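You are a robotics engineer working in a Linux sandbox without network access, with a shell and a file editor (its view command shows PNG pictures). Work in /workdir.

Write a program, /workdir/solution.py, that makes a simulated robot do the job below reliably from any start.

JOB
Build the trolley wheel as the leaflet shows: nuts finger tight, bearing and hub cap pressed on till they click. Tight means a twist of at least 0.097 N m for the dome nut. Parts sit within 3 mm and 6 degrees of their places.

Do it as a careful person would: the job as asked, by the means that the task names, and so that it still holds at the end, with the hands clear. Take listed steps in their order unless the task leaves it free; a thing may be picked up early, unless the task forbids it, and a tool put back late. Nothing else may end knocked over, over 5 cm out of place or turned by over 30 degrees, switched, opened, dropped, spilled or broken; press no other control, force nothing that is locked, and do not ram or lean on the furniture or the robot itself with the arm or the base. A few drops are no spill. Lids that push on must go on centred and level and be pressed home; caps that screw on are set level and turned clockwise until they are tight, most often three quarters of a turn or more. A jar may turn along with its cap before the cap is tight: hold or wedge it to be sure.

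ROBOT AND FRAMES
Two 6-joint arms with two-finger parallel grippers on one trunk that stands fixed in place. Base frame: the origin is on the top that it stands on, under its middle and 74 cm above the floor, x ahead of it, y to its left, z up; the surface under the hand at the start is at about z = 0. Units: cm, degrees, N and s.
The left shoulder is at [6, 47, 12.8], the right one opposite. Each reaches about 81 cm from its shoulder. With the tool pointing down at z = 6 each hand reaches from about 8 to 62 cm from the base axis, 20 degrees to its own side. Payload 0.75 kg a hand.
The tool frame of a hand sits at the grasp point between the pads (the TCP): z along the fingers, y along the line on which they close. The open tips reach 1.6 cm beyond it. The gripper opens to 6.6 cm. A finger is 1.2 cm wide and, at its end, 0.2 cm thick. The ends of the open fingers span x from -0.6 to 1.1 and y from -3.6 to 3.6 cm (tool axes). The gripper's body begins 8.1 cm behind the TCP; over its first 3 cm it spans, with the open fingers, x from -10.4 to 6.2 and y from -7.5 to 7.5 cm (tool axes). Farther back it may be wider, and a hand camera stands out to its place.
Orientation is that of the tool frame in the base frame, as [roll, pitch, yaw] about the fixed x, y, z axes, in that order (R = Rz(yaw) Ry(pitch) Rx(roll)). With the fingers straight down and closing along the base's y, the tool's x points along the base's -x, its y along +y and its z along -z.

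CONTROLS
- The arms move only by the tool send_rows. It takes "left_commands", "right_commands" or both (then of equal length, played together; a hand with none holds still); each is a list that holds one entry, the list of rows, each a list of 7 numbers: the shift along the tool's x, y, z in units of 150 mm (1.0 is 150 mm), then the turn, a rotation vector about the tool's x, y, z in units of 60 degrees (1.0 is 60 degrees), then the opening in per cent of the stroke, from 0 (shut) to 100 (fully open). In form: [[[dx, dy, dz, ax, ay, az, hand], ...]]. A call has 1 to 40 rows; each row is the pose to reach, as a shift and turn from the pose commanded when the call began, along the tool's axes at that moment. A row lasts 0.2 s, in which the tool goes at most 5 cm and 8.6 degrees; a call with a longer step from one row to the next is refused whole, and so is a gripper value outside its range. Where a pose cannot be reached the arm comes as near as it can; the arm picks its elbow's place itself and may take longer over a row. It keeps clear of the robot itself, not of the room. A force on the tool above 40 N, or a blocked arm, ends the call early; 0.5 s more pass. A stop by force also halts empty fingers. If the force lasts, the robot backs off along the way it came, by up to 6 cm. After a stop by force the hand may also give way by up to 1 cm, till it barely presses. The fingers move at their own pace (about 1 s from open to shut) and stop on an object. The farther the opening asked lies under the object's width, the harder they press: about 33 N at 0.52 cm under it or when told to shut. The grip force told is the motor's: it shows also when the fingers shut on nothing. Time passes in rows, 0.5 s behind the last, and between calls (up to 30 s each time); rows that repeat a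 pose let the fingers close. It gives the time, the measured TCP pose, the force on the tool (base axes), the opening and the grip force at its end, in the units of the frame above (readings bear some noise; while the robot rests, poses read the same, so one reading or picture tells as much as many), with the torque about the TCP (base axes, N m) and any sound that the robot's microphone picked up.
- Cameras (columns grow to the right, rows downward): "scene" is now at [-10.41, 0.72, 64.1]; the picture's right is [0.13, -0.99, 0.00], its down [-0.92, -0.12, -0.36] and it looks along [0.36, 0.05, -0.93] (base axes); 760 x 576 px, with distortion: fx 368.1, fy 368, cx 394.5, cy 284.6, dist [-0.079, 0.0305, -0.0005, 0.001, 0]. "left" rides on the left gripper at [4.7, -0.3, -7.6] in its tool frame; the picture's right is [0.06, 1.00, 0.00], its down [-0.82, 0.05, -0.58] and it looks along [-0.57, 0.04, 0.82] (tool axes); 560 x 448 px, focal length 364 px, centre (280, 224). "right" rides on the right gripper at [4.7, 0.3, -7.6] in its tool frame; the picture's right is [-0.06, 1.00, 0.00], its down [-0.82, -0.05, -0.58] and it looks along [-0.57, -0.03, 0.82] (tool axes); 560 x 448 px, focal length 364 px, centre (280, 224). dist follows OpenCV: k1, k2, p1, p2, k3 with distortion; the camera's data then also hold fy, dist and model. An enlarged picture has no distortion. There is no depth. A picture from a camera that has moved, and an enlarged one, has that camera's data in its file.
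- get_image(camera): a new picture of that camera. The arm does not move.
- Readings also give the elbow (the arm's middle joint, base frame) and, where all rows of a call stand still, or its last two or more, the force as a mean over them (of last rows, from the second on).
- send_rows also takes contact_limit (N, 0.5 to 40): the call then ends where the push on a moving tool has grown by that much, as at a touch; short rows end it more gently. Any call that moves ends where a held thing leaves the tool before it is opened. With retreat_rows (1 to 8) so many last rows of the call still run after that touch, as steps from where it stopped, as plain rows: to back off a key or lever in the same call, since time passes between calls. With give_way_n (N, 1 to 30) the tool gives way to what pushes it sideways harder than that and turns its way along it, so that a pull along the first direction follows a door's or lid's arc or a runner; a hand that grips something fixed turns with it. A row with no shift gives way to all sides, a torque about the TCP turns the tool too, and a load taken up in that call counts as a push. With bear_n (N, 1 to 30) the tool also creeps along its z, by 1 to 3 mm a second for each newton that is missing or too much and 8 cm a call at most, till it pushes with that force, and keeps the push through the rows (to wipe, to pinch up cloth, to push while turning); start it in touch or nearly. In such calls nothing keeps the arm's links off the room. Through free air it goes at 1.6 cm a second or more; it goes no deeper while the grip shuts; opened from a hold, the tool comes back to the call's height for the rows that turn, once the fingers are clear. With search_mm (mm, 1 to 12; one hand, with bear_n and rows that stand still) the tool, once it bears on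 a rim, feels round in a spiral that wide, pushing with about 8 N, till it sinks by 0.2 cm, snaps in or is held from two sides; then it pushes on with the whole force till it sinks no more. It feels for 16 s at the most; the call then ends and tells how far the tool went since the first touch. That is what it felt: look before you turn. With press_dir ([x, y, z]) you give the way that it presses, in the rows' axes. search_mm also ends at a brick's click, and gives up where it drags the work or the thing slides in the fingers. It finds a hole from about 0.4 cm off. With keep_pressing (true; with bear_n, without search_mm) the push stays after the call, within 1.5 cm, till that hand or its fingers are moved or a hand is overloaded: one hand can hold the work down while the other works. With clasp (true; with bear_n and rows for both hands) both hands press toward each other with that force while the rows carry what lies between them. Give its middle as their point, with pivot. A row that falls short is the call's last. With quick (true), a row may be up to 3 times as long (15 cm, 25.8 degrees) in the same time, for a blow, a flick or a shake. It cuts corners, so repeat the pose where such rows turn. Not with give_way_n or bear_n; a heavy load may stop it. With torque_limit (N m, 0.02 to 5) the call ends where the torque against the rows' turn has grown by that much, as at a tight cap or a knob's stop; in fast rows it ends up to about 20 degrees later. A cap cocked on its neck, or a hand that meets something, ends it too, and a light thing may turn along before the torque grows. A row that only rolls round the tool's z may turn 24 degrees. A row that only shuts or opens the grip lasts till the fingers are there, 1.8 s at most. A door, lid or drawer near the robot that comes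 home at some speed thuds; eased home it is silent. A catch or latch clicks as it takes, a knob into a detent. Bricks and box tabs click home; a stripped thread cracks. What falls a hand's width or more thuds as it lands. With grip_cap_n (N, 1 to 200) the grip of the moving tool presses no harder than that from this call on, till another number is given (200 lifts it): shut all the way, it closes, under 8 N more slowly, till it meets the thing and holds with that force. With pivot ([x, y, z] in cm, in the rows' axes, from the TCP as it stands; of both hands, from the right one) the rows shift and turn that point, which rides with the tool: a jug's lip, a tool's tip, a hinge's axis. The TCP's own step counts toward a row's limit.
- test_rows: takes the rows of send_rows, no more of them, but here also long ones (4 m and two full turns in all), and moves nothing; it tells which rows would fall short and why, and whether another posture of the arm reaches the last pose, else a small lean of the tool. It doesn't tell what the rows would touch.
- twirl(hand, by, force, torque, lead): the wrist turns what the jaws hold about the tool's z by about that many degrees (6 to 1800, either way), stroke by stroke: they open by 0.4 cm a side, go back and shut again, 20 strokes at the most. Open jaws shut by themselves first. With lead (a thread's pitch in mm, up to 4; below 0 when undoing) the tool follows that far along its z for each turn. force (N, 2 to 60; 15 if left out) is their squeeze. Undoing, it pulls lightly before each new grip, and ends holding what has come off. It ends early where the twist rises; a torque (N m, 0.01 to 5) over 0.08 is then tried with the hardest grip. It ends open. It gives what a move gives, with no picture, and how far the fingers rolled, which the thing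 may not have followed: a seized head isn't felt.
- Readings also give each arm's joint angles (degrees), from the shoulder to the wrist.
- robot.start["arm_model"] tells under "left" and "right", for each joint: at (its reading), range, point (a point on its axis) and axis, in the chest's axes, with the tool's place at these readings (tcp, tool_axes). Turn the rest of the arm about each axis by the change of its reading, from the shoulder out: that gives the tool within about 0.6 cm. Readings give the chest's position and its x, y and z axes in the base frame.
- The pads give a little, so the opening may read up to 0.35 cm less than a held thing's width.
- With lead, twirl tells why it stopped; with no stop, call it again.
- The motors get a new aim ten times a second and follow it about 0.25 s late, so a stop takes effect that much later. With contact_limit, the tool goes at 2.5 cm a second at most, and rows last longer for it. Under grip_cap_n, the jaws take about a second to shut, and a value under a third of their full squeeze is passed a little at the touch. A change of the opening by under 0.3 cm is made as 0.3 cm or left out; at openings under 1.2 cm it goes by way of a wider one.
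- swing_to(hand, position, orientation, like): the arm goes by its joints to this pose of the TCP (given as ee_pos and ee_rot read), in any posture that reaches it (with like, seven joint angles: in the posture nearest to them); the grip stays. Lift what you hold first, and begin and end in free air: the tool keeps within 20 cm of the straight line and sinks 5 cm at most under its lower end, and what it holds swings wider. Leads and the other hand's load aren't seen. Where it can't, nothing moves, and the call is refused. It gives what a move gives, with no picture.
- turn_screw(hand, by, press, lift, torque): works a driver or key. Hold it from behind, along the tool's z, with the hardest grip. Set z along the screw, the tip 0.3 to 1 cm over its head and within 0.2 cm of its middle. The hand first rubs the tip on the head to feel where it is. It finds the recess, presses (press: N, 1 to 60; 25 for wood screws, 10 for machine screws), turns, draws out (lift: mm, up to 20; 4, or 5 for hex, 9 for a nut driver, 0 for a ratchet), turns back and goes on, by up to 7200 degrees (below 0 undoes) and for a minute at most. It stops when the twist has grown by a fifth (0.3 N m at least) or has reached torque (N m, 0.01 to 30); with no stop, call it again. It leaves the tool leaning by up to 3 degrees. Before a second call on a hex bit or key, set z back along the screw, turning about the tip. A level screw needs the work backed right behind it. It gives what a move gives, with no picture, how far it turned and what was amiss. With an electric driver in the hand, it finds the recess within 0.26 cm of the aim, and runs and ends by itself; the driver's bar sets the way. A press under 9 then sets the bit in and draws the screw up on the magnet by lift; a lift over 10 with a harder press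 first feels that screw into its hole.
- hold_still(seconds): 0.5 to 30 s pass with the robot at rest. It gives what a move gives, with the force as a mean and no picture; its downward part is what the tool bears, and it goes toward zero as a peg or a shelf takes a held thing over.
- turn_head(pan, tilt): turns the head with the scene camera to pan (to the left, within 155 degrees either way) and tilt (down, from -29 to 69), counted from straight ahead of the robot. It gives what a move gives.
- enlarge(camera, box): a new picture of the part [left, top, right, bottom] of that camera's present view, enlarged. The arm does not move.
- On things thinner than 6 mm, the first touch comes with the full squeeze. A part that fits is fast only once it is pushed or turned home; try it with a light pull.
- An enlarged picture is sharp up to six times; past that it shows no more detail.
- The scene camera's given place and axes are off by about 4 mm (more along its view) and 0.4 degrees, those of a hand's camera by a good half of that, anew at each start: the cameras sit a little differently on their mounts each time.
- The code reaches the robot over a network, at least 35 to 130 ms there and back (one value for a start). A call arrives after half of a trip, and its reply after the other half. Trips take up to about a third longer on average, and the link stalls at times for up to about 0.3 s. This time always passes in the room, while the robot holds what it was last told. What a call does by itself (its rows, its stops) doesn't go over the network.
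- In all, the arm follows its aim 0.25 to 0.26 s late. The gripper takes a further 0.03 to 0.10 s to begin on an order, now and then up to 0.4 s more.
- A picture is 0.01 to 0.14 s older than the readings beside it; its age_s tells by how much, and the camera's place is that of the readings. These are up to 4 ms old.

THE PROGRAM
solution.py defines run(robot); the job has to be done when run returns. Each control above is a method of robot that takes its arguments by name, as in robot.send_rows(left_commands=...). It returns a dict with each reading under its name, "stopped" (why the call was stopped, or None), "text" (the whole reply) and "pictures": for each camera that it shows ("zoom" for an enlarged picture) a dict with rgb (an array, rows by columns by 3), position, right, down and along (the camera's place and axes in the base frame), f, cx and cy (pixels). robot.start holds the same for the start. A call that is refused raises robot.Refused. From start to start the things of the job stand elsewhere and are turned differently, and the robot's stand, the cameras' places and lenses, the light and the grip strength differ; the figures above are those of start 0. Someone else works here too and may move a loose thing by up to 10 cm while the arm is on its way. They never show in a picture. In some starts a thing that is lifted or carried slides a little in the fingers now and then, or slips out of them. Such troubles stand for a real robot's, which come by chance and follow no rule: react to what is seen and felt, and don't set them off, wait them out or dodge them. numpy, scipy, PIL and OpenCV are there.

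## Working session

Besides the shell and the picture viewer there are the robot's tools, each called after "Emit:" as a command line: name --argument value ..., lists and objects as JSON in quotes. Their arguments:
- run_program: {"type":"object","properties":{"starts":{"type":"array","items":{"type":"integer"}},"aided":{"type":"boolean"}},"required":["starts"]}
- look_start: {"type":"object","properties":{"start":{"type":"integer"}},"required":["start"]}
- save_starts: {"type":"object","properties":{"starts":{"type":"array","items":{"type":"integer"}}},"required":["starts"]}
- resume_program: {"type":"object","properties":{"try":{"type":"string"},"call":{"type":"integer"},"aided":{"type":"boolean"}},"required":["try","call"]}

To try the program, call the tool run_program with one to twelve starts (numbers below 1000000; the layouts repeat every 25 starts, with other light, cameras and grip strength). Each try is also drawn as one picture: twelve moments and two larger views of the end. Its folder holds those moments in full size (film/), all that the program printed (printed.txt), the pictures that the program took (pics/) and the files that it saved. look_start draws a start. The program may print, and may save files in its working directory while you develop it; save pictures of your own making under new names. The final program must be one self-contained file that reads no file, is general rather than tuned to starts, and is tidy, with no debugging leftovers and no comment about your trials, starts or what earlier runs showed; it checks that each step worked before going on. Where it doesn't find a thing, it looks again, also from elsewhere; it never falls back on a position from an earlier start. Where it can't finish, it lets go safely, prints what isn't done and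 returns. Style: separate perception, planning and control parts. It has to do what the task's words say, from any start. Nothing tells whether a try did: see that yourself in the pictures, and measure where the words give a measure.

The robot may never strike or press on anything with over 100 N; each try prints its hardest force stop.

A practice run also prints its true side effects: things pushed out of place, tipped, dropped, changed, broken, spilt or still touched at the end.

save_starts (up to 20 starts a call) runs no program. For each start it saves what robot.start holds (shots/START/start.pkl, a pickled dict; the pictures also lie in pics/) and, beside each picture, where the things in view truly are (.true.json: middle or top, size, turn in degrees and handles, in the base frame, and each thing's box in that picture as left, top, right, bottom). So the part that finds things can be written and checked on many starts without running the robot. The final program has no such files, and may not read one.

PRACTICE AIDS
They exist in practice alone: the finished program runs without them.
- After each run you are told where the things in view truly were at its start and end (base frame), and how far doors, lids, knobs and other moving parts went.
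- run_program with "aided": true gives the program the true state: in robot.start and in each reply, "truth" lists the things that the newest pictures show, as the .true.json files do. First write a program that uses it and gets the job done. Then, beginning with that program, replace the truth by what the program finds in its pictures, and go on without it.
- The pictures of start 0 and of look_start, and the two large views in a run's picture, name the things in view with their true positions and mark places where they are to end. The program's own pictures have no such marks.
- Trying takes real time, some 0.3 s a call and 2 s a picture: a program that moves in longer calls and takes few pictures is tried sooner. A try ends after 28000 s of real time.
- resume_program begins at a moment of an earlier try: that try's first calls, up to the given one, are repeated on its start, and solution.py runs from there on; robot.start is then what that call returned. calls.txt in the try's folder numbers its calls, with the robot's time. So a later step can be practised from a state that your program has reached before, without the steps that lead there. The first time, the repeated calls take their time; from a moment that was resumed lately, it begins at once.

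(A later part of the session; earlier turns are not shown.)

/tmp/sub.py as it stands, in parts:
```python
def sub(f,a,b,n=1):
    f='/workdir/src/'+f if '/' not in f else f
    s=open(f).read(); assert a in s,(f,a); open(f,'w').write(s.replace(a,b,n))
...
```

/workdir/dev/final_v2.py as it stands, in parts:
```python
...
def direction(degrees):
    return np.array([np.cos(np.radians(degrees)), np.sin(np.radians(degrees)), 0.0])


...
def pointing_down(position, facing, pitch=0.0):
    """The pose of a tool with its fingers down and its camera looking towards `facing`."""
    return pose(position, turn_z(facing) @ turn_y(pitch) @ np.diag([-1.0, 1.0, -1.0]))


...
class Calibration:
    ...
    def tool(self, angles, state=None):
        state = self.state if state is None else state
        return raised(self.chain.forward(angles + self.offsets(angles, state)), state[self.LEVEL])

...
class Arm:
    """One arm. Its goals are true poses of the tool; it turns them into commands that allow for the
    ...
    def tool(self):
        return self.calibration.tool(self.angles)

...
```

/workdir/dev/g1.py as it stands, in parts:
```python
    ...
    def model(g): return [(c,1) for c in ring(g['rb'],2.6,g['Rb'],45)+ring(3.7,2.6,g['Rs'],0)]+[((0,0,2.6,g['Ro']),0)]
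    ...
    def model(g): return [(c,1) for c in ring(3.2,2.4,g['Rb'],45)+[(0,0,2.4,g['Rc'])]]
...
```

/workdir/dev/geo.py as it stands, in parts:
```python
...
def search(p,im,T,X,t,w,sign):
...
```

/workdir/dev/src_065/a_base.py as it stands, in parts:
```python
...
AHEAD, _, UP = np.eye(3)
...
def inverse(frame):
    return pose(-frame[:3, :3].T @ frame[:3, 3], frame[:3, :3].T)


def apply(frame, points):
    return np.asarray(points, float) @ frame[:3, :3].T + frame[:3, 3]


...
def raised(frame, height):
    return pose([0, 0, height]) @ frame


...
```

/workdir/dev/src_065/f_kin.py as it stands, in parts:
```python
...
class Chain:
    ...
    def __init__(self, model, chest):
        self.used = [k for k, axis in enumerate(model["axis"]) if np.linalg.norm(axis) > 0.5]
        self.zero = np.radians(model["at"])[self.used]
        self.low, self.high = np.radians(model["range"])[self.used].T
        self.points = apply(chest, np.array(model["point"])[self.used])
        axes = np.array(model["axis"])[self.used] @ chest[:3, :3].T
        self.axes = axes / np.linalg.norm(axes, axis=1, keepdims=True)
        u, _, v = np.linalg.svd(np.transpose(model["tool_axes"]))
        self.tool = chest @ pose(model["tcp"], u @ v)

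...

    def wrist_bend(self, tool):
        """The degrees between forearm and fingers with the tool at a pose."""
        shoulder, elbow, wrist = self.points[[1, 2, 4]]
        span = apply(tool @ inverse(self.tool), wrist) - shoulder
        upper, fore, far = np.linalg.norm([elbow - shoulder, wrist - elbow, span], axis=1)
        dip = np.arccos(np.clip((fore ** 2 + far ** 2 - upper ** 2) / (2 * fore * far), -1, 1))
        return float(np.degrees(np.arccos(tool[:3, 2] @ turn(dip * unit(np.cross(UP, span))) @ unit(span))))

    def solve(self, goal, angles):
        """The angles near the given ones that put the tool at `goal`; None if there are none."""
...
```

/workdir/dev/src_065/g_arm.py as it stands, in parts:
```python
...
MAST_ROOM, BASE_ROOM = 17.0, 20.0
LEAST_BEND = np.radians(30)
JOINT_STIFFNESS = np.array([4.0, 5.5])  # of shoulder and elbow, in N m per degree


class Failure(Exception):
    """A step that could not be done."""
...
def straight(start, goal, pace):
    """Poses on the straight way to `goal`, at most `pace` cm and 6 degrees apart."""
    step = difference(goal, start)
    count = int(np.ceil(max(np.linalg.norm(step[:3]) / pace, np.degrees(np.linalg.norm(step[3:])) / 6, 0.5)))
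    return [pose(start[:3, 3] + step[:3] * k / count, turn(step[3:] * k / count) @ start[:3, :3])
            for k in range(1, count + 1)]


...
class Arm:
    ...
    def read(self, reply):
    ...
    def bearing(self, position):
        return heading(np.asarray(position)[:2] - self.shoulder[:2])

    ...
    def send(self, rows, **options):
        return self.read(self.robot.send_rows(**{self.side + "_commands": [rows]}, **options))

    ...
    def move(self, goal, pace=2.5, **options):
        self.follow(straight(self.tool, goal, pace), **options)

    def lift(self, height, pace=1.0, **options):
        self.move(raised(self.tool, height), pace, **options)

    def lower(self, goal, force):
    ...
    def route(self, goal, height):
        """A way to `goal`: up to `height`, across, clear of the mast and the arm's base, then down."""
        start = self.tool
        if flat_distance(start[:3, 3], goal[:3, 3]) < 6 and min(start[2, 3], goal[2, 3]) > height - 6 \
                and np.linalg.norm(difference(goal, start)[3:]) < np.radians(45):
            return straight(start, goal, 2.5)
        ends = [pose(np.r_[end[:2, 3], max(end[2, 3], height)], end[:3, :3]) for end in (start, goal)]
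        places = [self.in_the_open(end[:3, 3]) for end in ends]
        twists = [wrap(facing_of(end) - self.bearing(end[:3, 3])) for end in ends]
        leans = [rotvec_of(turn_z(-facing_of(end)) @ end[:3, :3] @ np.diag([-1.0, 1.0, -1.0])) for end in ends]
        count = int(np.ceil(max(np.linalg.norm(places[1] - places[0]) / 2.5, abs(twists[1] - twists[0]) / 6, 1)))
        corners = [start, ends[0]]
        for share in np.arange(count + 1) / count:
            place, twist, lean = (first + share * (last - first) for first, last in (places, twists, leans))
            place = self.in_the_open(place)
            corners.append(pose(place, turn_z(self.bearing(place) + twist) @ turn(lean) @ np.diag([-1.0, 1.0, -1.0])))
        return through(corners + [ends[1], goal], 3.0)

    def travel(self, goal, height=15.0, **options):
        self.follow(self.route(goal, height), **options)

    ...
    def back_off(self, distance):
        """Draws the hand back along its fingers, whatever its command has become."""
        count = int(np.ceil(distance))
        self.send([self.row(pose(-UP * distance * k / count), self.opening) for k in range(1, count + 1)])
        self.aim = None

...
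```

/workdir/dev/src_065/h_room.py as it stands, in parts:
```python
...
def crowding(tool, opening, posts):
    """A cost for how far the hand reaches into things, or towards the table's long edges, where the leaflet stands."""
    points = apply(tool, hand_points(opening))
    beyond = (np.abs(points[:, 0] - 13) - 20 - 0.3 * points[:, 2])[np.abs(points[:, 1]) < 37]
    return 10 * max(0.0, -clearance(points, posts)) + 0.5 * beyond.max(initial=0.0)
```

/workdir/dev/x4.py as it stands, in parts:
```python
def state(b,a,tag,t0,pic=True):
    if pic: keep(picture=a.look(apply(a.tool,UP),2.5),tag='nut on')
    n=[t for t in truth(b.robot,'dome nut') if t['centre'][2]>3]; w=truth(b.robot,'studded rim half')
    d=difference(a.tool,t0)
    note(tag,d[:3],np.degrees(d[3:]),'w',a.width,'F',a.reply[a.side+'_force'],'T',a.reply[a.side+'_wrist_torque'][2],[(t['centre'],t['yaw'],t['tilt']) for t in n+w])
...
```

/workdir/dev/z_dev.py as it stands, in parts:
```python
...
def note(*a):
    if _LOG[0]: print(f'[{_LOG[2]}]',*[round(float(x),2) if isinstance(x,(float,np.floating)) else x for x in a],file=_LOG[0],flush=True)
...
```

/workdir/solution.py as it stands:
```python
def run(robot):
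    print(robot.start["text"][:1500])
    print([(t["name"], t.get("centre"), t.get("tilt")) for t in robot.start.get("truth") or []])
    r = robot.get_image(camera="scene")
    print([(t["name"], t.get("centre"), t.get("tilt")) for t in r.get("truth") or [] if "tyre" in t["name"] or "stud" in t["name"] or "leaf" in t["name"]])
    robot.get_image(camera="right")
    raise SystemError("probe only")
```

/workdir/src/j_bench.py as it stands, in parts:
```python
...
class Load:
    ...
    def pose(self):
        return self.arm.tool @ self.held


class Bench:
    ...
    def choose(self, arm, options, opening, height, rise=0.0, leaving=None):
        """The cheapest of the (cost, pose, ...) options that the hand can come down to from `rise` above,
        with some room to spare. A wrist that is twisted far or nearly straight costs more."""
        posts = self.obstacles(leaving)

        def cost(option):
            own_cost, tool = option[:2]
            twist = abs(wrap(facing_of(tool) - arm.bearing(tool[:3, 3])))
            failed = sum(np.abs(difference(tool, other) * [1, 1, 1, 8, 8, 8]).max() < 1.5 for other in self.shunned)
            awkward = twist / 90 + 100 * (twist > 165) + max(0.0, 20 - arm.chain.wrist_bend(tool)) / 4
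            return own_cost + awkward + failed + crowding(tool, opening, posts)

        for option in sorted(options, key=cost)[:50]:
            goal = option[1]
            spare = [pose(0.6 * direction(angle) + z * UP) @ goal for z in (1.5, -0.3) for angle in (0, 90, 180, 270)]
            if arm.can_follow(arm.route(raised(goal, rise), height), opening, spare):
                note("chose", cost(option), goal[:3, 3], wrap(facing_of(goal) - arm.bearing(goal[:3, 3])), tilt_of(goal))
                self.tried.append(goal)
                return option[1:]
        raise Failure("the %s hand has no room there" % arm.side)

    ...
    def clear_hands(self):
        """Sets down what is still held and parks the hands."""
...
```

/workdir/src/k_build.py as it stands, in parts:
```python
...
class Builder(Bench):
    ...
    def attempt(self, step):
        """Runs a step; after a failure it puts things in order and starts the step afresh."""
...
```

Emit:
resume_program --try "067_start24" --call 66 --aided true

```text
start 24: the program crashed; ended at 90 s after 2 calls; force stops 1, the hardest at 40 N; side effects: trolley tyre is still touched; picture: runs/068_start24/film.png
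truly, at the start (base frame, cm): studded rim half middle [21.6, -1.7, 3.0], turned -61.0 degrees; trolley tyre middle [16.5, 26.3, 2.5], turned -69.0 degrees; outer rim half middle [25.4, -20.0, 2.0], turned -30.0 degrees; spacer tube middle [29.8, -37.9, 3.4], turned -63.0 degrees; dome nut middle [7.9, -2.7, 0.9], turned -61.0 degrees; dome nut middle [8.8, -20.0, 0.9], turned -94.0 degrees; dome nut middle [13.3, -14.1, 0.9], turned -61.0 degrees; dome nut middle [12.4, -18.0, 0.9], turned -84.0 degrees; wheel bearing middle [5.9, -9.6, 0.4], turned -78.0 degrees; hub cap middle [3.1, -27.6, 0.7], turned -62.0 degrees; peg block middle [29.8, -37.9, 1.2], turned -63.0 degrees; leaflet middle [47.2, -3.5, 13.3], turned -93.0 degrees
truly, at the end (base frame, cm): studded rim half middle [21.6, -1.7, 3.0], turned -61.0 degrees; trolley tyre middle [21.5, -2.1, 9.5], turned -131.0 degrees; outer rim half middle [25.4, -20.0, 2.0], turned -30.0 degrees; spacer tube middle [29.8, -37.9, 3.4], turned -63.0 degrees; dome nut middle [7.9, -2.7, 0.9], turned -61.0 degrees; dome nut middle [8.8, -20.0, 0.9], turned -94.0 degrees; dome nut middle [13.3, -14.1, 0.9], turned -61.0 degrees; dome nut middle [12.4, -18.0, 0.9], turned -84.0 degrees; wheel bearing middle [5.9, -9.6, 0.4], turned -78.0 degrees; hub cap middle [3.1, -27.6, 0.7], turned -62.0 degrees; leaflet middle [47.2, -3.5, 13.3], turned -93.0 degrees; peg block middle [29.8, -37.9, 1.2], turned -63.0 degrees
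clock: 89.7
left_ee_pos: [28.52, -4.19, 10.11]
left_ee_rot: [-175.9, -0.5, 75.0]
left_force: [-10.5, 23.0, -9.4]
left_wrist_torque: [-0.36, -0.46, -0.02]
left_width: 5.12
left_grip_force: 27.8
left_joint angles: [65.2, 51.3, 0.0, 32.8, 2.8, 99.0, -39.4]
left_elbow: [17.38, 22.42, 26.89]
right_ee_pos: [15.45, -21.46, 24.24]
right_ee_rot: [-179.8, 17.4, -110.1]
right_force: [-0.1, 1.8, 2.1]
right_wrist_torque: [-0.28, -0.02, -0.04]
right_width: 6.59
right_grip_force: 0.0
right_joint angles: [69.8, -27.7, 0.0, 115.5, -0.1, 75.0, -0.2]
right_elbow: [2.98, -55.2, 42.1]
left joints allow a turn about the tool's z of: [130.0, -210.0]
chest position: [-0.01, -0.01, 12.81]
chest axes: [[1.0, 0.0, 0.0], [0.0, 1.0, 0.0], [0.0, 0.0, 1.0]]
head pan, tilt: [-1.4, 68.8]
stops so far: 1, the hardest at 40 N
stopped in row 4 (left hand): the force on the tool passed its limit at 40 N (the readings are from after the stop); the commanded pose is now the measured one
[('studded rim half', [21.6, -1.7, 3.0], 0), ('trolley tyre', [21.5, -2.1, 9.4], 3), ('outer rim half', [25.4, -20.0, 2.0], 0), ('spacer tube', [29.8, -37.9, 3.4], 0), ('dome nut', [7.9, -2.7, 0.9], 0), ('dome nut', [8.8, -20.0, 0.9], 0), ('dome nut', [13.3, -14.1, 0.9], 0), ('dome nut', [12.4, -18.0, 0.9], 0), ('wheel bearing', [5.9, -9.6, 0.4], 0), ('hub cap', [3.1, -27.6, 0.7], 0), ('leaflet', [47.2, -3.5, 13.3], 0), ('peg block', [29.8, -37.9, 1.2], 0)]
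[('studded rim half', [21.6, -1.7, 3.0], 0), ('trolley tyre', [21.5, -2.1, 9.5], 3), ('leaflet', [47.2, -3.5, 13.3], 0)]
Traceback (most recent call last):
  File "solution.py", line 7, in run
    raise SystemError("probe only")
SystemError: probe only
```

```bash
cd /workdir && cp dev/final_v2.py solution.py && ls shots | tr '\n' ' '; cat dev/z_dev.py; cat dev/xa.py | head -40
```

```text
0 1 10 11 2 3 4 5 50 51 52 53 54 55 56 57 58 59 6 60 61 7 75 76 77 78 79 8 80 81 82 9 import pickle,time,traceback,base64,zlib,copy
np.set_printoptions(precision=2,suppress=True,linewidth=200)
_LOG=[None,None,0]
def note(*a):
    if _LOG[0]: print(f'[{_LOG[2]}]',*[round(float(x),2) if isinstance(x,(float,np.floating)) else x for x in a],file=_LOG[0],flush=True)
_KEEP=[]; _CK={}; _B=[None]
def keep(**k):
    if 'picture' in k:
        p=k.pop('picture'); k['pic']=dict(rgb=p.rgb.astype('u1'),focal=p.focal,centre=p.centre,camera=p.camera.copy(),dist=p.dist,hidden=np.packbits(p.hidden>0))
    k['call']=_LOG[2]
    with open('keep.pkl','ab') as f: pickle.dump([k],f)
def _kinds(): return {k:v for k,v in globals().items() if isinstance(v,Kind)}
def _enc(x,b):
    if isinstance(x,Kind): return ('K',[k for k,v in _kinds().items() if v is x][0])
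    if isinstance(x,Arm): return ('A',x.side)
    if isinstance(x,Load): return ('L',_enc(vars(x),b))
    if isinstance(x,dict): return {_enc(k,b):_enc(v,b) for k,v in x.items()}
    if isinstance(x,(list,tuple)): return [_enc(v,b) for v in x]
    return copy.deepcopy(x)
def _dec(x,b):
    if isinstance(x,tuple) and len(x)==2 and isinstance(x[0],str) and x[0]=='K': return _kinds()[x[1]]
    if isinstance(x,tuple) and len(x)==2 and isinstance(x[0],str) and x[0]=='A': return b.arms[x[1]=='right']
    if isinstance(x,tuple) and len(x)==2 and isinstance(x[0],str) and x[0]=='L': l=Load.__new__(Load); vars(l).update(_dec(x[1],b)); return l
    if isinstance(x,dict): return {_dec(k,b):_dec(v,b) for k,v in x.items()}
    if isinstance(x,list): return [_dec(v,b) for v in x]
    return x
def _snap():
    b=_B[0]
    if b is None or not hasattr(b,'shunned'): return
    _CK[_LOG[2]]=dict(b=_enc({k:v for k,v in vars(b).items() if k not in('robot','arms')},b),
        arms=[(_enc({k:v for k,v in vars(a).items() if k not in('robot','chain','lens','calibration','reply')},b),_enc({k:v for k,v in vars(a.calibration).items() if k!='chain'},b)) for a in b.arms])
_read=Arm.read
def _read2(s,r): s.reply=r; return _read(s,r)
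Arm.read=_read2
_init=Builder.__init__
def _init2(s,r): _B[0]=s; _init(s,r)
Builder.__init__=_init2
def resumed(robot):
    st,ck,call=pickle.loads(zlib.decompress(base64.b64decode(CHECKPOINT))); now=robot.start
    for p in st['pictures'].values(): p['rgb']=np.zeros(p['rgb'],'u1')
    robot.start=st; b=Builder(robot); vars(b).update(_dec(ck['b'],b)); _LOG[2]=call
    for a,(x,c) in zip(b.arms,ck['arms']): vars(a).update(_dec(x,b)); vars(a.calibration).update(c)
    r=robot.hold_still(seconds=.5)
    for a in b.arms: a.read(r)
    return b
class Spy:
    def __init__(s,r): s._r=r; s.start=r.start; s.Refused=r.Refused; s.truth=r.start.get('truth')
    def __getattr__(s,n):
        f=getattr(s._r,n)
        def g(**k):
            _snap()
            try: r=f(**k)
            except s.Refused as e: note('REFUSED',n,e); raise
            _LOG[2]+=1
            if r.get('truth'): s.truth=r['truth']
            extra=[l for l in r['text'].split('\n') if not l.startswith(('clock','left_','right_','chest','head pan','left joints','right joints','taken','every row','stops so far')) and 'times; it has' not in l]
            if extra and n!='test_rows': note('TEXT',n,{a:b for a,b in k.items() if 'commands' not in a and a not in('position','like','orientation')},extra)
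            return r
        return g
def truth(robot,name): return [t for t in (robot.truth or []) if t['name']==name]
TRUE={'dome nut':'dome nut','spacer tube':'spacer tube','bearing':'wheel bearing','hub cap':'hub cap'}
def true_miss(robot,kind,spot):
    w=truth(robot,'studded rim half') or truth(robot,'outer rim half'); p=truth(robot,TRUE[kind.name])
    if not w or not p: return None
    c=np.array(w[0]['centre'])*[1,1,0]; r=np.hypot(*spot[:2])
    goals=[c+r*direction(w[0]['yaw']+90*k) for k in range(4)]
    t=max(p,key=lambda t:t['centre'][2]); d=min((np.array(t['centre'])-g for g in goals),key=lambda d:np.hypot(*d[:2]))
    return 'true',d,t['tilt']
def true_nut(robot,anchor):
    w=truth(robot,'studded rim half'); p=truth(robot,'dome nut')
    if not w or not p: return None
    t=min(p,key=lambda t:flat_distance(t['centre'],anchor[:3,3]))
    return 'nut',t['centre'],t['tilt'],'rel',round(wrap(t['yaw']-w[0]['yaw'])),'wheel',w[0]['centre'][:2],w[0]['yaw']
def devrun(robot,f):
    _LOG[0]=open('notes.txt','w'); t=time.time(); spy=Spy(robot)
    try: f(spy)
    except Exception: note(traceback.format_exc()); print(traceback.format_exc()[-200:])
    note('real',time.time()-t,'cpu',time.process_time(),'MB',__import__('resource').getrusage(0).ru_maxrss//1024); _snap()
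    st=dict(spy.start); st.pop('truth',0); st['pictures']={k:dict(p,rgb=p['rgb'].shape) for k,p in st['pictures'].items()}
    pickle.dump((st,_CK),open('ck.pkl','wb'))
```

```bash
cd /workdir && grep -h "FAILURE" runs/0[4-6]*/notes.txt | sed 's/^[^F]*FAILURE//' | cut -c1-90 | sort | uniq -c | sort -rn | head -40
```

```text
     79  the nut has not gone onto its stud
     29  the dome nut has slid in the fingers
     15  the dome nut is no longer where it was
     14  no bearing was found
     13  the bearing lay cocked on the hub
     12  the right hand has no room there
     10  no dome nut was found
      9  the wheel is not where it was
      8  the tyre is no longer where it was
      6  the outer half is no longer where it was
      5  the wheel has been moved
      4  the tyre does not sit right
      4  the nut is not between the fingers
      4  the fingers missed the outer half
      4  no tyre was found
      3  the wheel was not found
      3  the spacer tube has slid in the fingers
      3  the right arm was stopped: stopped in row 5 (right hand): the held thing left the tool; t
      3  the hub cap is no longer where it was
      3  the fingers missed the bearing
      2  the right arm was stopped: stopped in row 5 (right hand): the force on the tool passed it
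      2  the nut has come off its stud
      2  the lying dome nut is no longer where it was
      2  the fingers missed the tyre
      2  the fingers missed the studded half
      2  the bearing is no longer where it was
      2  a pose is out of the right arm's reach
      2  a pose is out of the left arm's reach
      1  the tyre does not show in the hand
      1  the right arm was stopped: stopped in row 7 (right hand): the held thing left the tool; t
      1  the right arm was stopped: stopped in row 4 (right hand): the held thing left the tool; t
      1  the right arm was stopped: stopped in row 4 (right hand): the force on the tool passed it
      1  the right arm was stopped: stopped in row 12 (right hand): the held thing left the tool; 
      1  the right arm was stopped: stopped in row 10 (right hand): the held thing left the tool; 
      1  the outer half does not sit right
      1  the outer half does not go down over the studs
      1  the left arm was stopped: stopped in row 8 (left hand): the held thing left the tool; the
      1  the left arm was stopped: stopped in row 5 (left hand): the held thing left the tool; the
      1  the left arm was stopped: stopped in row 14 (left hand): the held thing left the tool; th
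      1  the hub cap has slid in the fingers
```

```bash
cd /workdir && grep -l "passed its limit" runs/*/notes.txt | while read f; do echo "== $f"; grep -B2 -m2 "passed its limit" $f | cut -c1-170; done | tail -90
```

```text
[267] press 26.0 7.38 [1.1, 4.6, 29.7] ('true', array([0. , 0.1, 6.6]), 22)
[268] press 30.0 7.37 [-0.1, 2.6, 31.0] ('true', array([0. , 0. , 6.6]), 22)
[269] TEXT send_rows {} ['stopped in row 3 (right hand): the force on the tool passed its limit at 40 N (the readings are from after the stop); the commanded pose is now 
[269] press 34.0 7.4 [-0.6, -1.5, 2.2] ('true', array([0. , 0. , 6.6]), 22)
[270] TEXT send_rows {} ['stopped in row 4 (right hand): the force on the tool passed its limit at 55 N (the readings are from after the stop); the commanded pose is now 
== runs/029_start54/notes.txt
[231] press 26.0 6.95 [3.2, -11.3, 36.5] ('true', array([0.1, 0. , 6.2]), 0)
[232] press 30.0 6.95 [1.2, -3.7, 36.7] ('true', array([0.1, 0. , 6.2]), 0)
[233] TEXT send_rows {} ['stopped in row 3 (left hand): the force on the tool passed its limit at 40 N (the readings are from after the stop); the commanded pose is now t
[233] press 34.0 6.93 [0.3, -1.9, 3.3] ('true', array([0.1, 0. , 6.2]), 0)
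[234] press 44.0 6.96 [1.6, -5.5, 38.5] ('true', array([0.1, 0. , 6.2]), 0)
[235] TEXT send_rows {} ['stopped in row 2 (left hand): the force on the tool passed its limit at 40 N (the readings are from after the stop); the commanded pose is now t
== runs/029_start61/notes.txt
[262] press 14.0 6.89 [-0.3, -1.0, 19.8] ('true', array([-0.1,  0. ,  6.2]), 0)
[263] press 18.0 6.88 [0.5, -9.2, 28.3] ('true', array([-0.1,  0. ,  6.2]), 0)
[264] TEXT send_rows {} ['stopped in row 5 (left hand): the force on the tool passed its limit at 40 N (the readings are from after the stop); the commanded pose is now t
[264] press 22.0 6.9 [2.1, -9.1, 7.0] ('true', array([-0.1,  0. ,  6.2]), 0)
[265] TEXT send_rows {} ['stopped in row 4 (left hand): the force on the tool passed its limit at 40 N (the readings are from after the stop); the commanded pose is now t
== runs/030_start78/notes.txt
[187] moved right [ 8.95 -8.68  2.96] [-0.12 -0.05  0.03] [ 0.15 -2.26 -0.45 -0.16  0.15  0.07] [ 0.25 -0.95 -0.04 -0.02  1.56  0.06]
[188] moved right [ 9.16 -8.43  2.25] [-0.18  0.03  0.32] [-0.54  1.4   0.01 -0.22 -1.34 -0.22] [-0.5   1.45  0.12 -0.11 -1.72 -0.38]
[189] TEXT send_rows {} ['stopped in row 1 (right hand): the force on the tool passed its limit at 47 N (the readings are from after the stop); the commanded pose is now 
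--
[216] moved right [ 9.19 -8.68  2.95] [-0.03  0.03  0.02] [ 0.17 -2.28 -0.6  -0.05  0.13  0.03] [ 0.35 -0.88 -0.08 -0.12  1.32  0.19]
[217] moved right [ 9.31 -8.54  2.3 ] [-0.18 -0.01  0.37] [-0.67  1.79  0.3   0.02 -2.02 -0.65] [-0.46  1.33  0.29  0.09 -1.74 -0.59]
[218] TEXT send_rows {} ['stopped in row 1 (right hand): the force on the tool passed its limit at 51 N (the readings are from after the stop); the commanded pose is now 
== runs/033_start151/notes.txt
[957] moved left [21.15 29.71  2.09] [0.18 0.07 0.62] [ 0.12  1.34 -0.6   0.59 -1.62 -1.36] [ 0.37  1.31 -0.24  0.09 -1.09  0.73]
[958] moved left [20.98 29.95  2.27] [-0.05 -0.   -0.2 ] [-0.22 -1.65  0.01  0.09  0.44  0.04] [-0.34 -0.85  0.32  0.36  0.59 -1.56]
[959] TEXT send_rows {} ['stopped in row 5 (left hand): the force on the tool passed its limit at 40 N (the readings are from after the stop); the commanded pose is now t
--
 [ 0.15  1.91 -0.86  0.33 -1.86 -1.67]
 [ 0.15  1.91 -0.86  0.33 -1.86 -1.67]]
[959] FAILURE the left arm was stopped: stopped in row 5 (left hand): the force on the tool passed its limit at 40 N (the readings are from after the stop); the commanded
== runs/033_start152/notes.txt
[1054] locate lying spacer tube 0.54 30 [46.19 20.08 -0.22] 91.42 0.0
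[1054] learn [-0.19  0.05 -0.22] [ 0.   -0.   18.76] 2.2
[1056] TEXT send_rows {} ['stopped in row 5 (left hand): the force on the tool passed its limit at 40 N (the readings are from after the stop); the commanded pose is now 
--
 [-3.98  5.49 -6.17  1.97  3.53  1.99]
 [-3.98  5.49 -6.17  1.97  3.53  1.99]]
[1056] FAILURE the left arm was stopped: stopped in row 5 (left hand): the force on the tool passed its limit at 40 N (the readings are from after the stop); the commande
== runs/033_start156/notes.txt
[540] GRAB dome nut [ 27.81 -34.51  -0.  ] 23 []
[541] chose 9.89 [ 27.81 -34.51   1.85] 53.54 0.0
[543] TEXT send_rows {} ['stopped in row 5 (right hand): the force on the tool passed its limit at 43 N (the readings are from after the stop); the commanded pose is now 
--
 [-0.11  2.86  2.1  -0.26 -4.33  0.23]
 [-0.11  2.86  2.1  -0.26 -4.33  0.23]]
[543] FAILURE the right arm was stopped: stopped in row 5 (right hand): the force on the tool passed its limit at 43 N (the readings are from after the stop); the command
== runs/033_start159/notes.txt
[773] moved right [ 28.6  -35.83   2.25] [0.11 0.19 0.78] [-0.11  1.51 -0.6   0.01 -1.32  0.08] [-0.2   2.52 -0.23  1.27 -1.21 -1.88]
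[774] moved right [ 28.26 -35.8    2.44] [ 0.07  0.08 -0.04] [-0.19 -1.53  0.33  0.02  0.26  0.26] [ 0.36 -1.21  0.28 -1.58  0.23  2.78]
[775] TEXT send_rows {} ['stopped in row 6 (right hand): the force on the tool passed its limit at 40 N (the readings are from after the stop); the commanded pose is now 
--
 [-0.28  2.13 -0.35  0.17 -1.93  0.39]
 [-0.28  2.13 -0.35  0.17 -1.93  0.39]]
[775] FAILURE the right arm was stopped: stopped in row 6 (right hand): the force on the tool passed its limit at 40 N (the readings are from after the stop); the command
== runs/034_start186/notes.txt
[452] locate held dome nut 0.44 12 [-0.   -0.01 -0.01 -0.01  0.   -0.  ]
[452] hover miss [-0.    0.08  0.09] [-0.03 -0.12  0.08] ('true', array([ 0.01, -0.21,  7.  ]), 1)
[453] TEXT send_rows {} ['stopped in row 3 (left hand): the force on the tool passed its limit at 40 N (the readings are from after the stop); the commanded pose is now t
--
 [ 0.06 -0.05  0.71 -0.13 -1.2   0.22]
 [ 0.06 -0.05  0.71 -0.13 -1.2   0.22]]
[453] FAILURE the left arm was stopped: stopped in row 3 (left hand): the force on the tool passed its limit at 40 N (the readings are from after the stop); the commanded
== runs/055_start203/notes.txt
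[299] locate held dome nut 0.78 21 [ 0.1  -0.    0.07  0.01  0.    0.  ]
[299] hover miss [-0.02 -0.    0.07] [-0.18  0.06 -0.08] ('true', array([0.01, 0.09, 7.  ]), 5)
[300] TEXT send_rows {} ['stopped in row 4 (right hand): the force on the tool passed its limit at 40 N (the readings are from after the stop); the commanded pose is now 
--
 [-0.05 -0.    0.15  0.04 -0.59  0.29]]
[301] moved right [16.66  0.77 11.54] [-0.02  0.14  1.27] [ 0.   -1.43 -0.54 -0.15  0.19 -0.47] [  0.    -1.26  -2.8    0.     4.03 -45.  ]
[301] FAILURE the right arm was stopped: stopped in row 4 (right hand): the force on the tool passed its limit at 40 N (the readings are from after the stop); the command
== runs/056_start310/notes.txt
[379] moved right [20.12 -1.07  7.97] [-0.26 -0.18 -0.11] [-0.2  -0.01 -0.41 -0.06 -0.33 -0.36] [-0.4   0.8   0.37 -0.01 -1.7  -0.24]
[380] moved right [20.07 -0.96  9.37] [0.05 0.07 0.1 ] [ 0.19 -2.72 -0.4   0.07 -0.1   0.14] [ 0.18 -0.88 -1.12 -0.14  1.73  0.14]
[381] TEXT send_rows {} ['stopped in row 5 (right hand): the force on the tool passed its limit at 40 N (the readings are from after the stop); the commanded pose is now 
--
 [-0.13 -0.25 -0.11  0.1  -0.24 -0.52]]
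[382] moved right [20.39 -0.68 11.59] [0.02 0.16 1.12] [ 0.01 -1.48 -0.37 -0.08  0.12  0.25] [  0.    -1.24  -2.85   0.     4.1  -44.98]
[382] FAILURE the right arm was stopped: stopped in row 5 (right hand): the force on the tool passed its limit at 40 N (the readings are from after the stop); the command
== runs/059_start346/notes.txt
[350] locate held dome nut 0.35 9 [-0.09  0.02 -0.08  0.    0.    0.  ]
[350] hover miss [ 0.01  0.03 -0.05] [-0.34  0.19  0.03] ('true', array([-0.  ,  0.16,  7.1 ]), 0)
[351] TEXT send_rows {} ['stopped in row 5 (right hand): the force on the tool passed its limit at 40 N (the readings are from after the stop); the commanded pose is now 
--
[353] moved right [17.22 -0.96 11.55] [-0.08 -0.02  1.05] [-0.06 -1.33 -0.62  0.    0.15 -0.33] [  0.    -1.33  -2.76   0.     4.09 -35.01]
[353] turned back ('nut', [17.0, -1.0, 10.3], 2, 'rel', 63, 'wheel', [18.7, -4.7], -66.0)
[353] FAILURE the right arm was stopped: stopped in row 5 (right hand): the force on the tool passed its limit at 40 N (the readings are from after the stop); the command
```

```bash
cd /workdir && cat > /tmp/e1.py <<'EOF'
import pickle, numpy as np, runpy
S=runpy.run_path('dev/final_v2.py'); globals().update(S)
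st=pickle.load(open('shots/0/start.pkl','rb'))
class R: start=st
a=Arm(R,'left')
sh,el,wr=a.chain.points[[1,2,4]]
print(sh,np.linalg.norm(el-sh),np.linalg.norm(wr-el),np.linalg.norm(a.chain.tool[:3,3]-wr), np.degrees(a.chain.low), np.degrees(a.chain.high))
for z in (2,6,10,12,14,16,18,20):
    row=[]
    for r in (44,48,50,52,54,55,56,57,58,59,60,61,62):
        g=pointing_down(np.r_[sh[:2]+r*direction(-60)[:2],z],-60)
        q=a.chain.solve(g,a.chain.solve(pointing_down(np.r_[sh[:2]+45*direction(-60)[:2],z],-60),a.angles))
        row.append('  --' if q is None else '%4.0f'%np.degrees(q[2]))
    print('%2d'%z,*row)
EOF
python3 /tmp/e1.py; cat src/f_kin.py | sed -n 55,140p; ls src
```

```text
[ 6.0094 46.9888 12.79  ] 30.58532001989039 29.998490546923787 19.97111414022212 [-175. -104.    2. -175. -105. -175.] [175.  70. 178. 175. 126. 175.]
 2   95   84   77   70   62   57   52   46   40   31   --   --   --
 6   93   81   74   67   58   53   48   41   33   18   --   --   --
10   89   77   70   62   53   47   41   32   17   --   --   --   --
12   86   74   67   59   49   43   36   25   --   --   --   --   --
14   84   71   64   55   45   38   29   --   --   --   --   --   --
16   81   68   60   51   39   31   --   --   --   --   --   --   --
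18   78   64   56   46   32   17   --   --   --   --   --   --   --
20   74   60   51   40   18   --   --   --   --   --   --   --   --
a_base.py
b_edges.py
c_parts.py
d_find.py
e_hand.py
f_kin.py
g_arm.py
h_room.py
j_bench.py
k_build.py
```

```bash
cd /workdir && cat > /tmp/e2.py <<'EOF'
import re,glob,numpy as np,collections
def slack(p,side=None):
    r=min(np.hypot(p[0]-6,p[1]-47*s) for s in ((1,-1) if side is None else (side,)))
    return 60.58-np.hypot(r,p[2]+19.97-12.79), r
out=[]
for f in sorted(glob.glob('runs/0[4-6]*/notes.txt')):
    L=open(f).read().split('\n'); last=None; step=''
    for i,l in enumerate(L):
        if '=====' in l: step=l.split('===== ')[1]
        m=re.search(r'chose (\S+) \[([^\]]*)\] (\S+) (\S+)',l)
        if m:
            side=next((1 if 'moved left' in k else -1 for k in L[i:i+8] if 'moved' in k),None)
            last=(np.array(m[2].split(),float),float(m[3]),float(m[4]),side)
        if 'watched' in l and last is not None:
            s,r=slack(last[0],last[3]); out.append((round(s,1),round(r,1),f.split('/')[1],step,last[0].round(1),last[1])); last=None
out.sort(key=lambda x:x[0])
print(len(out))
for o in out[:40]: print(*o)
EOF
python3 /tmp/e2.py; grep -H "wheel is not where\|wheel has been moved\|out of the" runs/0[4-6]*/notes.txt | cut -c1-120
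```

```text
225
1.7 55.7 059_start342 the tyre [29.2 -3.7 11.8] -44.04
2.5 54.9 059_start337 the tyre [27.9 -3.3 11.8] -17.15
2.5 54.9 061_start341 make_room [23.  -5.2 11.8] -35.52
3.0 54.4 055_start212 the tyre [27.4 -3.  11.9] -16.1
3.0 54.3 065_start362 the tyre [27.5 -2.9 11.9] -15.1
3.4 53.9 062_start336 make_room [22.8  4.2 11.8] -3.67
3.7 53.6 051_start215 the tyre [24.4 -3.4 11.9] -39.64
3.7 53.2 064_start19 the outer half [16.8  5.  13.1] -39.08
3.8 53.5 059_start340 the tyre [24.5 -3.2 11.8] -40.71
3.9 53.4 055_start15 the tyre [24.2 -3.2 11.9] -39.65
3.9 53.0 065_start19 the outer half [16.7  4.9 13. ] -39.71
4.0 53.3 040_start15 the tyre [24.1 -3.1 11.9] -39.06
4.0 53.3 065_start365 the tyre [24.2 -3.  11.9] -39.86
4.1 53.2 055_start309 the tyre [25.9 -2.3 11.9] -3.98
4.1 53.1 057_start334 the tyre [25.9 -2.3 11.8] -4.36
4.1 53.1 058_start334 fit_tyre [25.9 -2.3 11.9] -4.65
4.2 53.1 051_start216 the tyre [24.7 -2.7 11.9] -28.55
4.2 53.1 063_start359 the tyre [25.9 -2.2 11.9] -3.94
4.2 53.0 064_start176 the tyre [25.1  2.4 11.9] 25.09
4.4 52.9 058_start326 fit_tyre [24.   2.7 11.9] 22.76
4.4 52.9 061_start343 make_room [27.3 -1.4 11.8] -34.26
4.4 52.8 065_start176 the tyre [25.3  2.2 12. ] 25.25
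4.5 52.7 056_start316 the tyre [24.6 -2.3 11.9] -28.92
4.5 52.3 063_start356 the outer half [15.   4.5 13. ] 13.22
4.6 52.7 057_start335 the tyre [24.4 -2.4 11.9] -7.44
4.6 52.6 063_start360 the tyre [24.2 -2.3 11.8] -5.68
4.7 52.5 063_start351 the tyre [25.   2.  11.8] 22.5
4.8 52.5 056_start310 the tyre [24.2 -2.2 11.9] -5.98
4.8 52.4 057_start326 the tyre [24.2  2.2 11.9] 23.21
4.8 52.4 058_start310 fit_tyre [24.2 -2.1 11.9] -5.33
4.8 52.4 061_start327 make_room [12.7 -4.9 11.9] 100.86
4.8 52.4 064_start360 the tyre [24.2 -2.2 11.9] -6.38
5.0 51.8 051_start219 the outer half [16.3  3.8 13. ] -36.74
5.0 51.8 055_start19 the outer half [16.5  3.7 13. ] -39.37
5.0 52.3 055_start301 the tyre [25.   1.7 11.8] 22.95
5.1 51.7 051_start222 the outer half [18.6  3.2 12.9] -33.29
5.1 51.7 056_start322 the outer half [18.2  3.2 13. ] -32.36
5.1 51.8 059_start347 the outer half [18.4  3.2 12.9] -32.25
5.2 52.0 057_start328 the tyre [28.5  0.1 11.9] -4.4
5.2 52.0 063_start353 the tyre [28.6  0.2 11.9] -5.17
runs/058_start310/notes.txt:[157] FAILURE the wheel has been moved
runs/058_start326/notes.txt:[164] FAILURE the wheel has been moved
runs/058_start333/notes.txt:[144] FAILURE the wheel has been moved
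runs/058_start334/notes.txt:[171] FAILURE the wheel has been moved
runs/060_start329/notes.txt:[133] FAILURE a pose is out of the left arm's reach
runs/060_start329/notes.txt:[143] FAILURE a pose is out of the left arm's reach
runs/060_start329/notes.txt:[153] FAILURE the wheel is not where it was
runs/060_start329/notes.txt:[171] FAILURE the wheel is not where it was
runs/060_start329/notes.txt:[217] FAILURE the wheel is not where it was
runs/060_start329/notes.txt:[235] FAILURE the wheel is not where it was
runs/060_start329/notes.txt:[281] FAILURE the wheel is not where it was
runs/060_start329/notes.txt:[368] FAILURE the wheel is not where it was
runs/060_start329/notes.txt:<run_path>.Failure: the wheel is not where it was
runs/060_start343/notes.txt:[276] FAILURE a pose is out of the right arm's reach
runs/060_start343/notes.txt:[286] FAILURE a pose is out of the right arm's reach
runs/060_start343/notes.txt:[296] FAILURE the wheel is not where it was
runs/060_start343/notes.txt:[395] FAILURE the wheel is not where it was
runs/060_start343/notes.txt:[496] FAILURE the wheel is not where it was
runs/064_start176/notes.txt:[708] FAILURE the wheel has been moved
```

```bash
cd /workdir; grep -n "Kind(" src/c_parts.py | cut -c1-200
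```

```text
190:STUDDED = Kind("studded half", studded_edges, Mark("red", 2.6, 0.75, RIM_RINGS),
192:TYRE = Kind("tyre", tyre_edges, Mark("blue", 4.0, 0.7, TYRE_RINGS + [(2.5, 1)]),
194:OUTER = Kind("outer half", outer_edges, STUDDED.mark, [(5.8, 2.6), (1.7, 4.0)], 0.15, 90, width=3.4, tips=2.9)
195:NUT = Kind("dome nut", nut_edges, Mark("R", 1.35, 0.6, [(1.6, 0), (0.9, None), (0.45, 1)], in_view=0.95),
197:TUBE = Kind("spacer tube", tube_edges, Mark("R", 5.8, 0.6, [(1.0, 0.35), (0.7, 1), (0.52, 0)]),
199:BEARING = Kind("bearing", bearing_edges, Mark("R", 0.8, 0.6, [(1.7, 0.2), (1.3, 1), (1.1, 0), (0.75, 1), (0.51, 0)]),
201:CAP = Kind("hub cap", cap_edges, Mark("yellow", 1.4, 0.72, [(3.2, 0), (2.3, None), (1.8, 1), (0.7, None), (0.45, 0)]),
203:LYING_NUT = Kind("lying dome nut", lying_nut_edges, NUT.mark,
205:LYING_TUBE = Kind("lying spacer tube", lying_tube_edges,
208:TYRED = Kind("wheel", tyred_edges, Mark("red", 3.5, 0.7, [(9.0, 0), (6.5, None), (2.6, 1)]),
210:JOINED = Kind("wheel", joined_edges, Mark("red", FLANGE_TOP, 0.7, RIM_RINGS[:4]), TYRE.posts + [(4.7, 8.0)], 0.15, 90)
```

```bash
cd /workdir && cp -r src dev/src_067 && cat > /tmp/ed1.py <<'EOF'
import sys; sys.path.insert(0,'dev')
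from sub import *
sub('f_kin.py','''    def wrist_bend(self, tool):
        """The degrees between forearm and fingers with the tool at a pose."""
        shoulder, elbow, wrist = self.points[[1, 2, 4]]
        span = apply(tool @ inverse(self.tool), wrist) - shoulder
        upper, fore, far = np.linalg.norm([elbow - shoulder, wrist - elbow, span], axis=1)
        dip''','''    def span(self, tool):
        """The way from shoulder to wrist with the tool at a pose."""
        return apply(tool @ inverse(self.tool), self.points[4]) - self.points[1]

    def slack(self, tool):
        """How far the arm is from being fully stretched with the tool at a pose."""
        return float(self.limbs.sum() - np.linalg.norm(self.span(tool)))

    def wrist_bend(self, tool):
        """The degrees between forearm and fingers with the tool at a pose."""
        (upper, fore), span = self.limbs, self.span(tool)
        far = np.linalg.norm(span)
        dip''')
sub('f_kin.py','''        axes = np.array(model["axis"])[self.used] @ chest''','''        self.limbs = np.linalg.norm(np.diff(self.points[[1, 2, 4]], axis=0), axis=1)
        axes = np.array(model["axis"])[self.used] @ chest''')
sub('g_arm.py','''LEAST_BEND = np.radians(30)
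''','''LEAST_BEND = np.radians(30)
LEAST_SLACK = 2.5             # in an arm that is nearer to full stretch, friction reads as a large force
''')
sub('g_arm.py','''    def lift(self, height, pace=1.0, **options):
        self.move(raised(self.tool, height), pace, **options)
''','''    def withdrawn(self, tool, shift):
        """A pose shifted, and drawn in towards the shoulder where the shift would nearly stretch the arm."""
        short = min(LEAST_SLACK, self.chain.slack(tool)) - self.chain.slack(pose(shift) @ tool)
        return pose(shift - max(0.0, short) * direction(self.bearing(tool[:3, 3]))) @ tool

    def lift(self, height, pace=1.0, **options):
        self.move(self.withdrawn(self.tool, height * UP), pace, **options)
''')
sub('g_arm.py','''        ends = [pose(np.r_[end[:2, 3], max(end[2, 3], height)], end[:3, :3]) for end in (start, goal)]
''','''        ends = [self.withdrawn(end, max(0.0, height - end[2, 3]) * UP) for end in (start, goal)]
''')
sub('g_arm.py','''        count = int(np.ceil(distance))
        self.send([self.row(pose(-UP * distance * k / count), self.opening) for k in range(1, count + 1)])
''','''        step = inverse(self.tool) @ self.withdrawn(self.tool, -distance * self.tool[:3, 2])
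        self.send([self.row(each, self.opening) for each in straight(np.eye(4), step, 1.05)])
''')
sub('j_bench.py','''        with some room to spare. A wrist that is twisted far or nearly straight costs more."""''',
'''        with some room to spare. A wrist that is twisted far or nearly straight costs more, as does a stretched arm."""''')
sub('j_bench.py','''            return own_cost + awkward + failed + crowding(tool, opening, posts)
''','''            stretched = max(0.0, LEAST_SLACK + 1 - arm.chain.slack(raised(tool, rise))) / 2
            return own_cost + awkward + stretched + failed + crowding(tool, opening, posts)
''')
EOF
cat dev/sub.py; python3 /tmp/ed1.py && grep -n "def raised" -A4 src/a_base.py && grep -n "def direction" -A4 src/a_base.py
cat > dev/x30.py <<'EOF'
def experiment(robot):
    # force the far tyre pose once, and a failure there, to exercise the recovery from a stretched arm
    b=Builder(robot); choose=b.choose; state={'n':0}
    def far(arm,options,opening,height,rise=0.0,leaving=None):
        if b.load and b.load.kind is TYRE and len(options)==4 and state['n']==0:
            state['n']=1
            options=[(0 if 0.8<arm.chain.slack(o[1])<4 else 5,)+o[1:] for o in options]
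            note('slacks',[round(arm.chain.slack(o[1]),1) for o in options])
            r=choose(arm,options,opening,height,rise,leaving)
            arm.travel(r[0],height); note('elbow',np.degrees(arm.angles[2]),arm.reply[arm.side+'_force'])
            arm.aim=None
            raise Failure('forced')
        return choose(arm,options,opening,height,rise,leaving)
    b.choose=far
    for s in (b.prepare,b.make_room,b.fit_tyre,b.fit_outer_half): note('=====',s.__name__); b.attempt(s)
    b.clear_hands(); print('outer on')
EOF
python3 dev/build.py dev/x30.py
```

```text
def sub(f,a,b,n=1):
    f='/workdir/src/'+f if '/' not in f else f
    s=open(f).read(); assert a in s,(f,a); open(f,'w').write(s.replace(a,b,n))
def subdef(f,name,new):
    """replace a whole def (top-level or method) by name"""
    import re
    f='/workdir/src/'+f if '/' not in f else f
    s=open(f).read(); m=re.search(r'^( *)def '+name+r'\(',s,re.M); assert m,name
    ind=len(m.group(1)); lines=s[m.start():].split('\n'); k=1
    while k<len(lines) and (not lines[k].strip() or len(lines[k])-len(lines[k].lstrip())>ind): k+=1
    while not lines[k-1].strip(): k-=1
    rest='\n'.join(lines[k:])
    if not new: rest=rest.lstrip('\n')
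    open(f,'w').write(s[:m.start()]+new.rstrip('\n')+('\n' if new else '')+rest)
65:def raised(frame, height):
66-    return pose([0, 0, height]) @ frame
67-
68-
69-def heading(vector):
73:def direction(degrees):
74-    return np.array([np.cos(np.radians(degrees)), np.sin(np.radians(degrees)), 0.0])
75-
76-
77-def wrap(angle, period=360.0):
```

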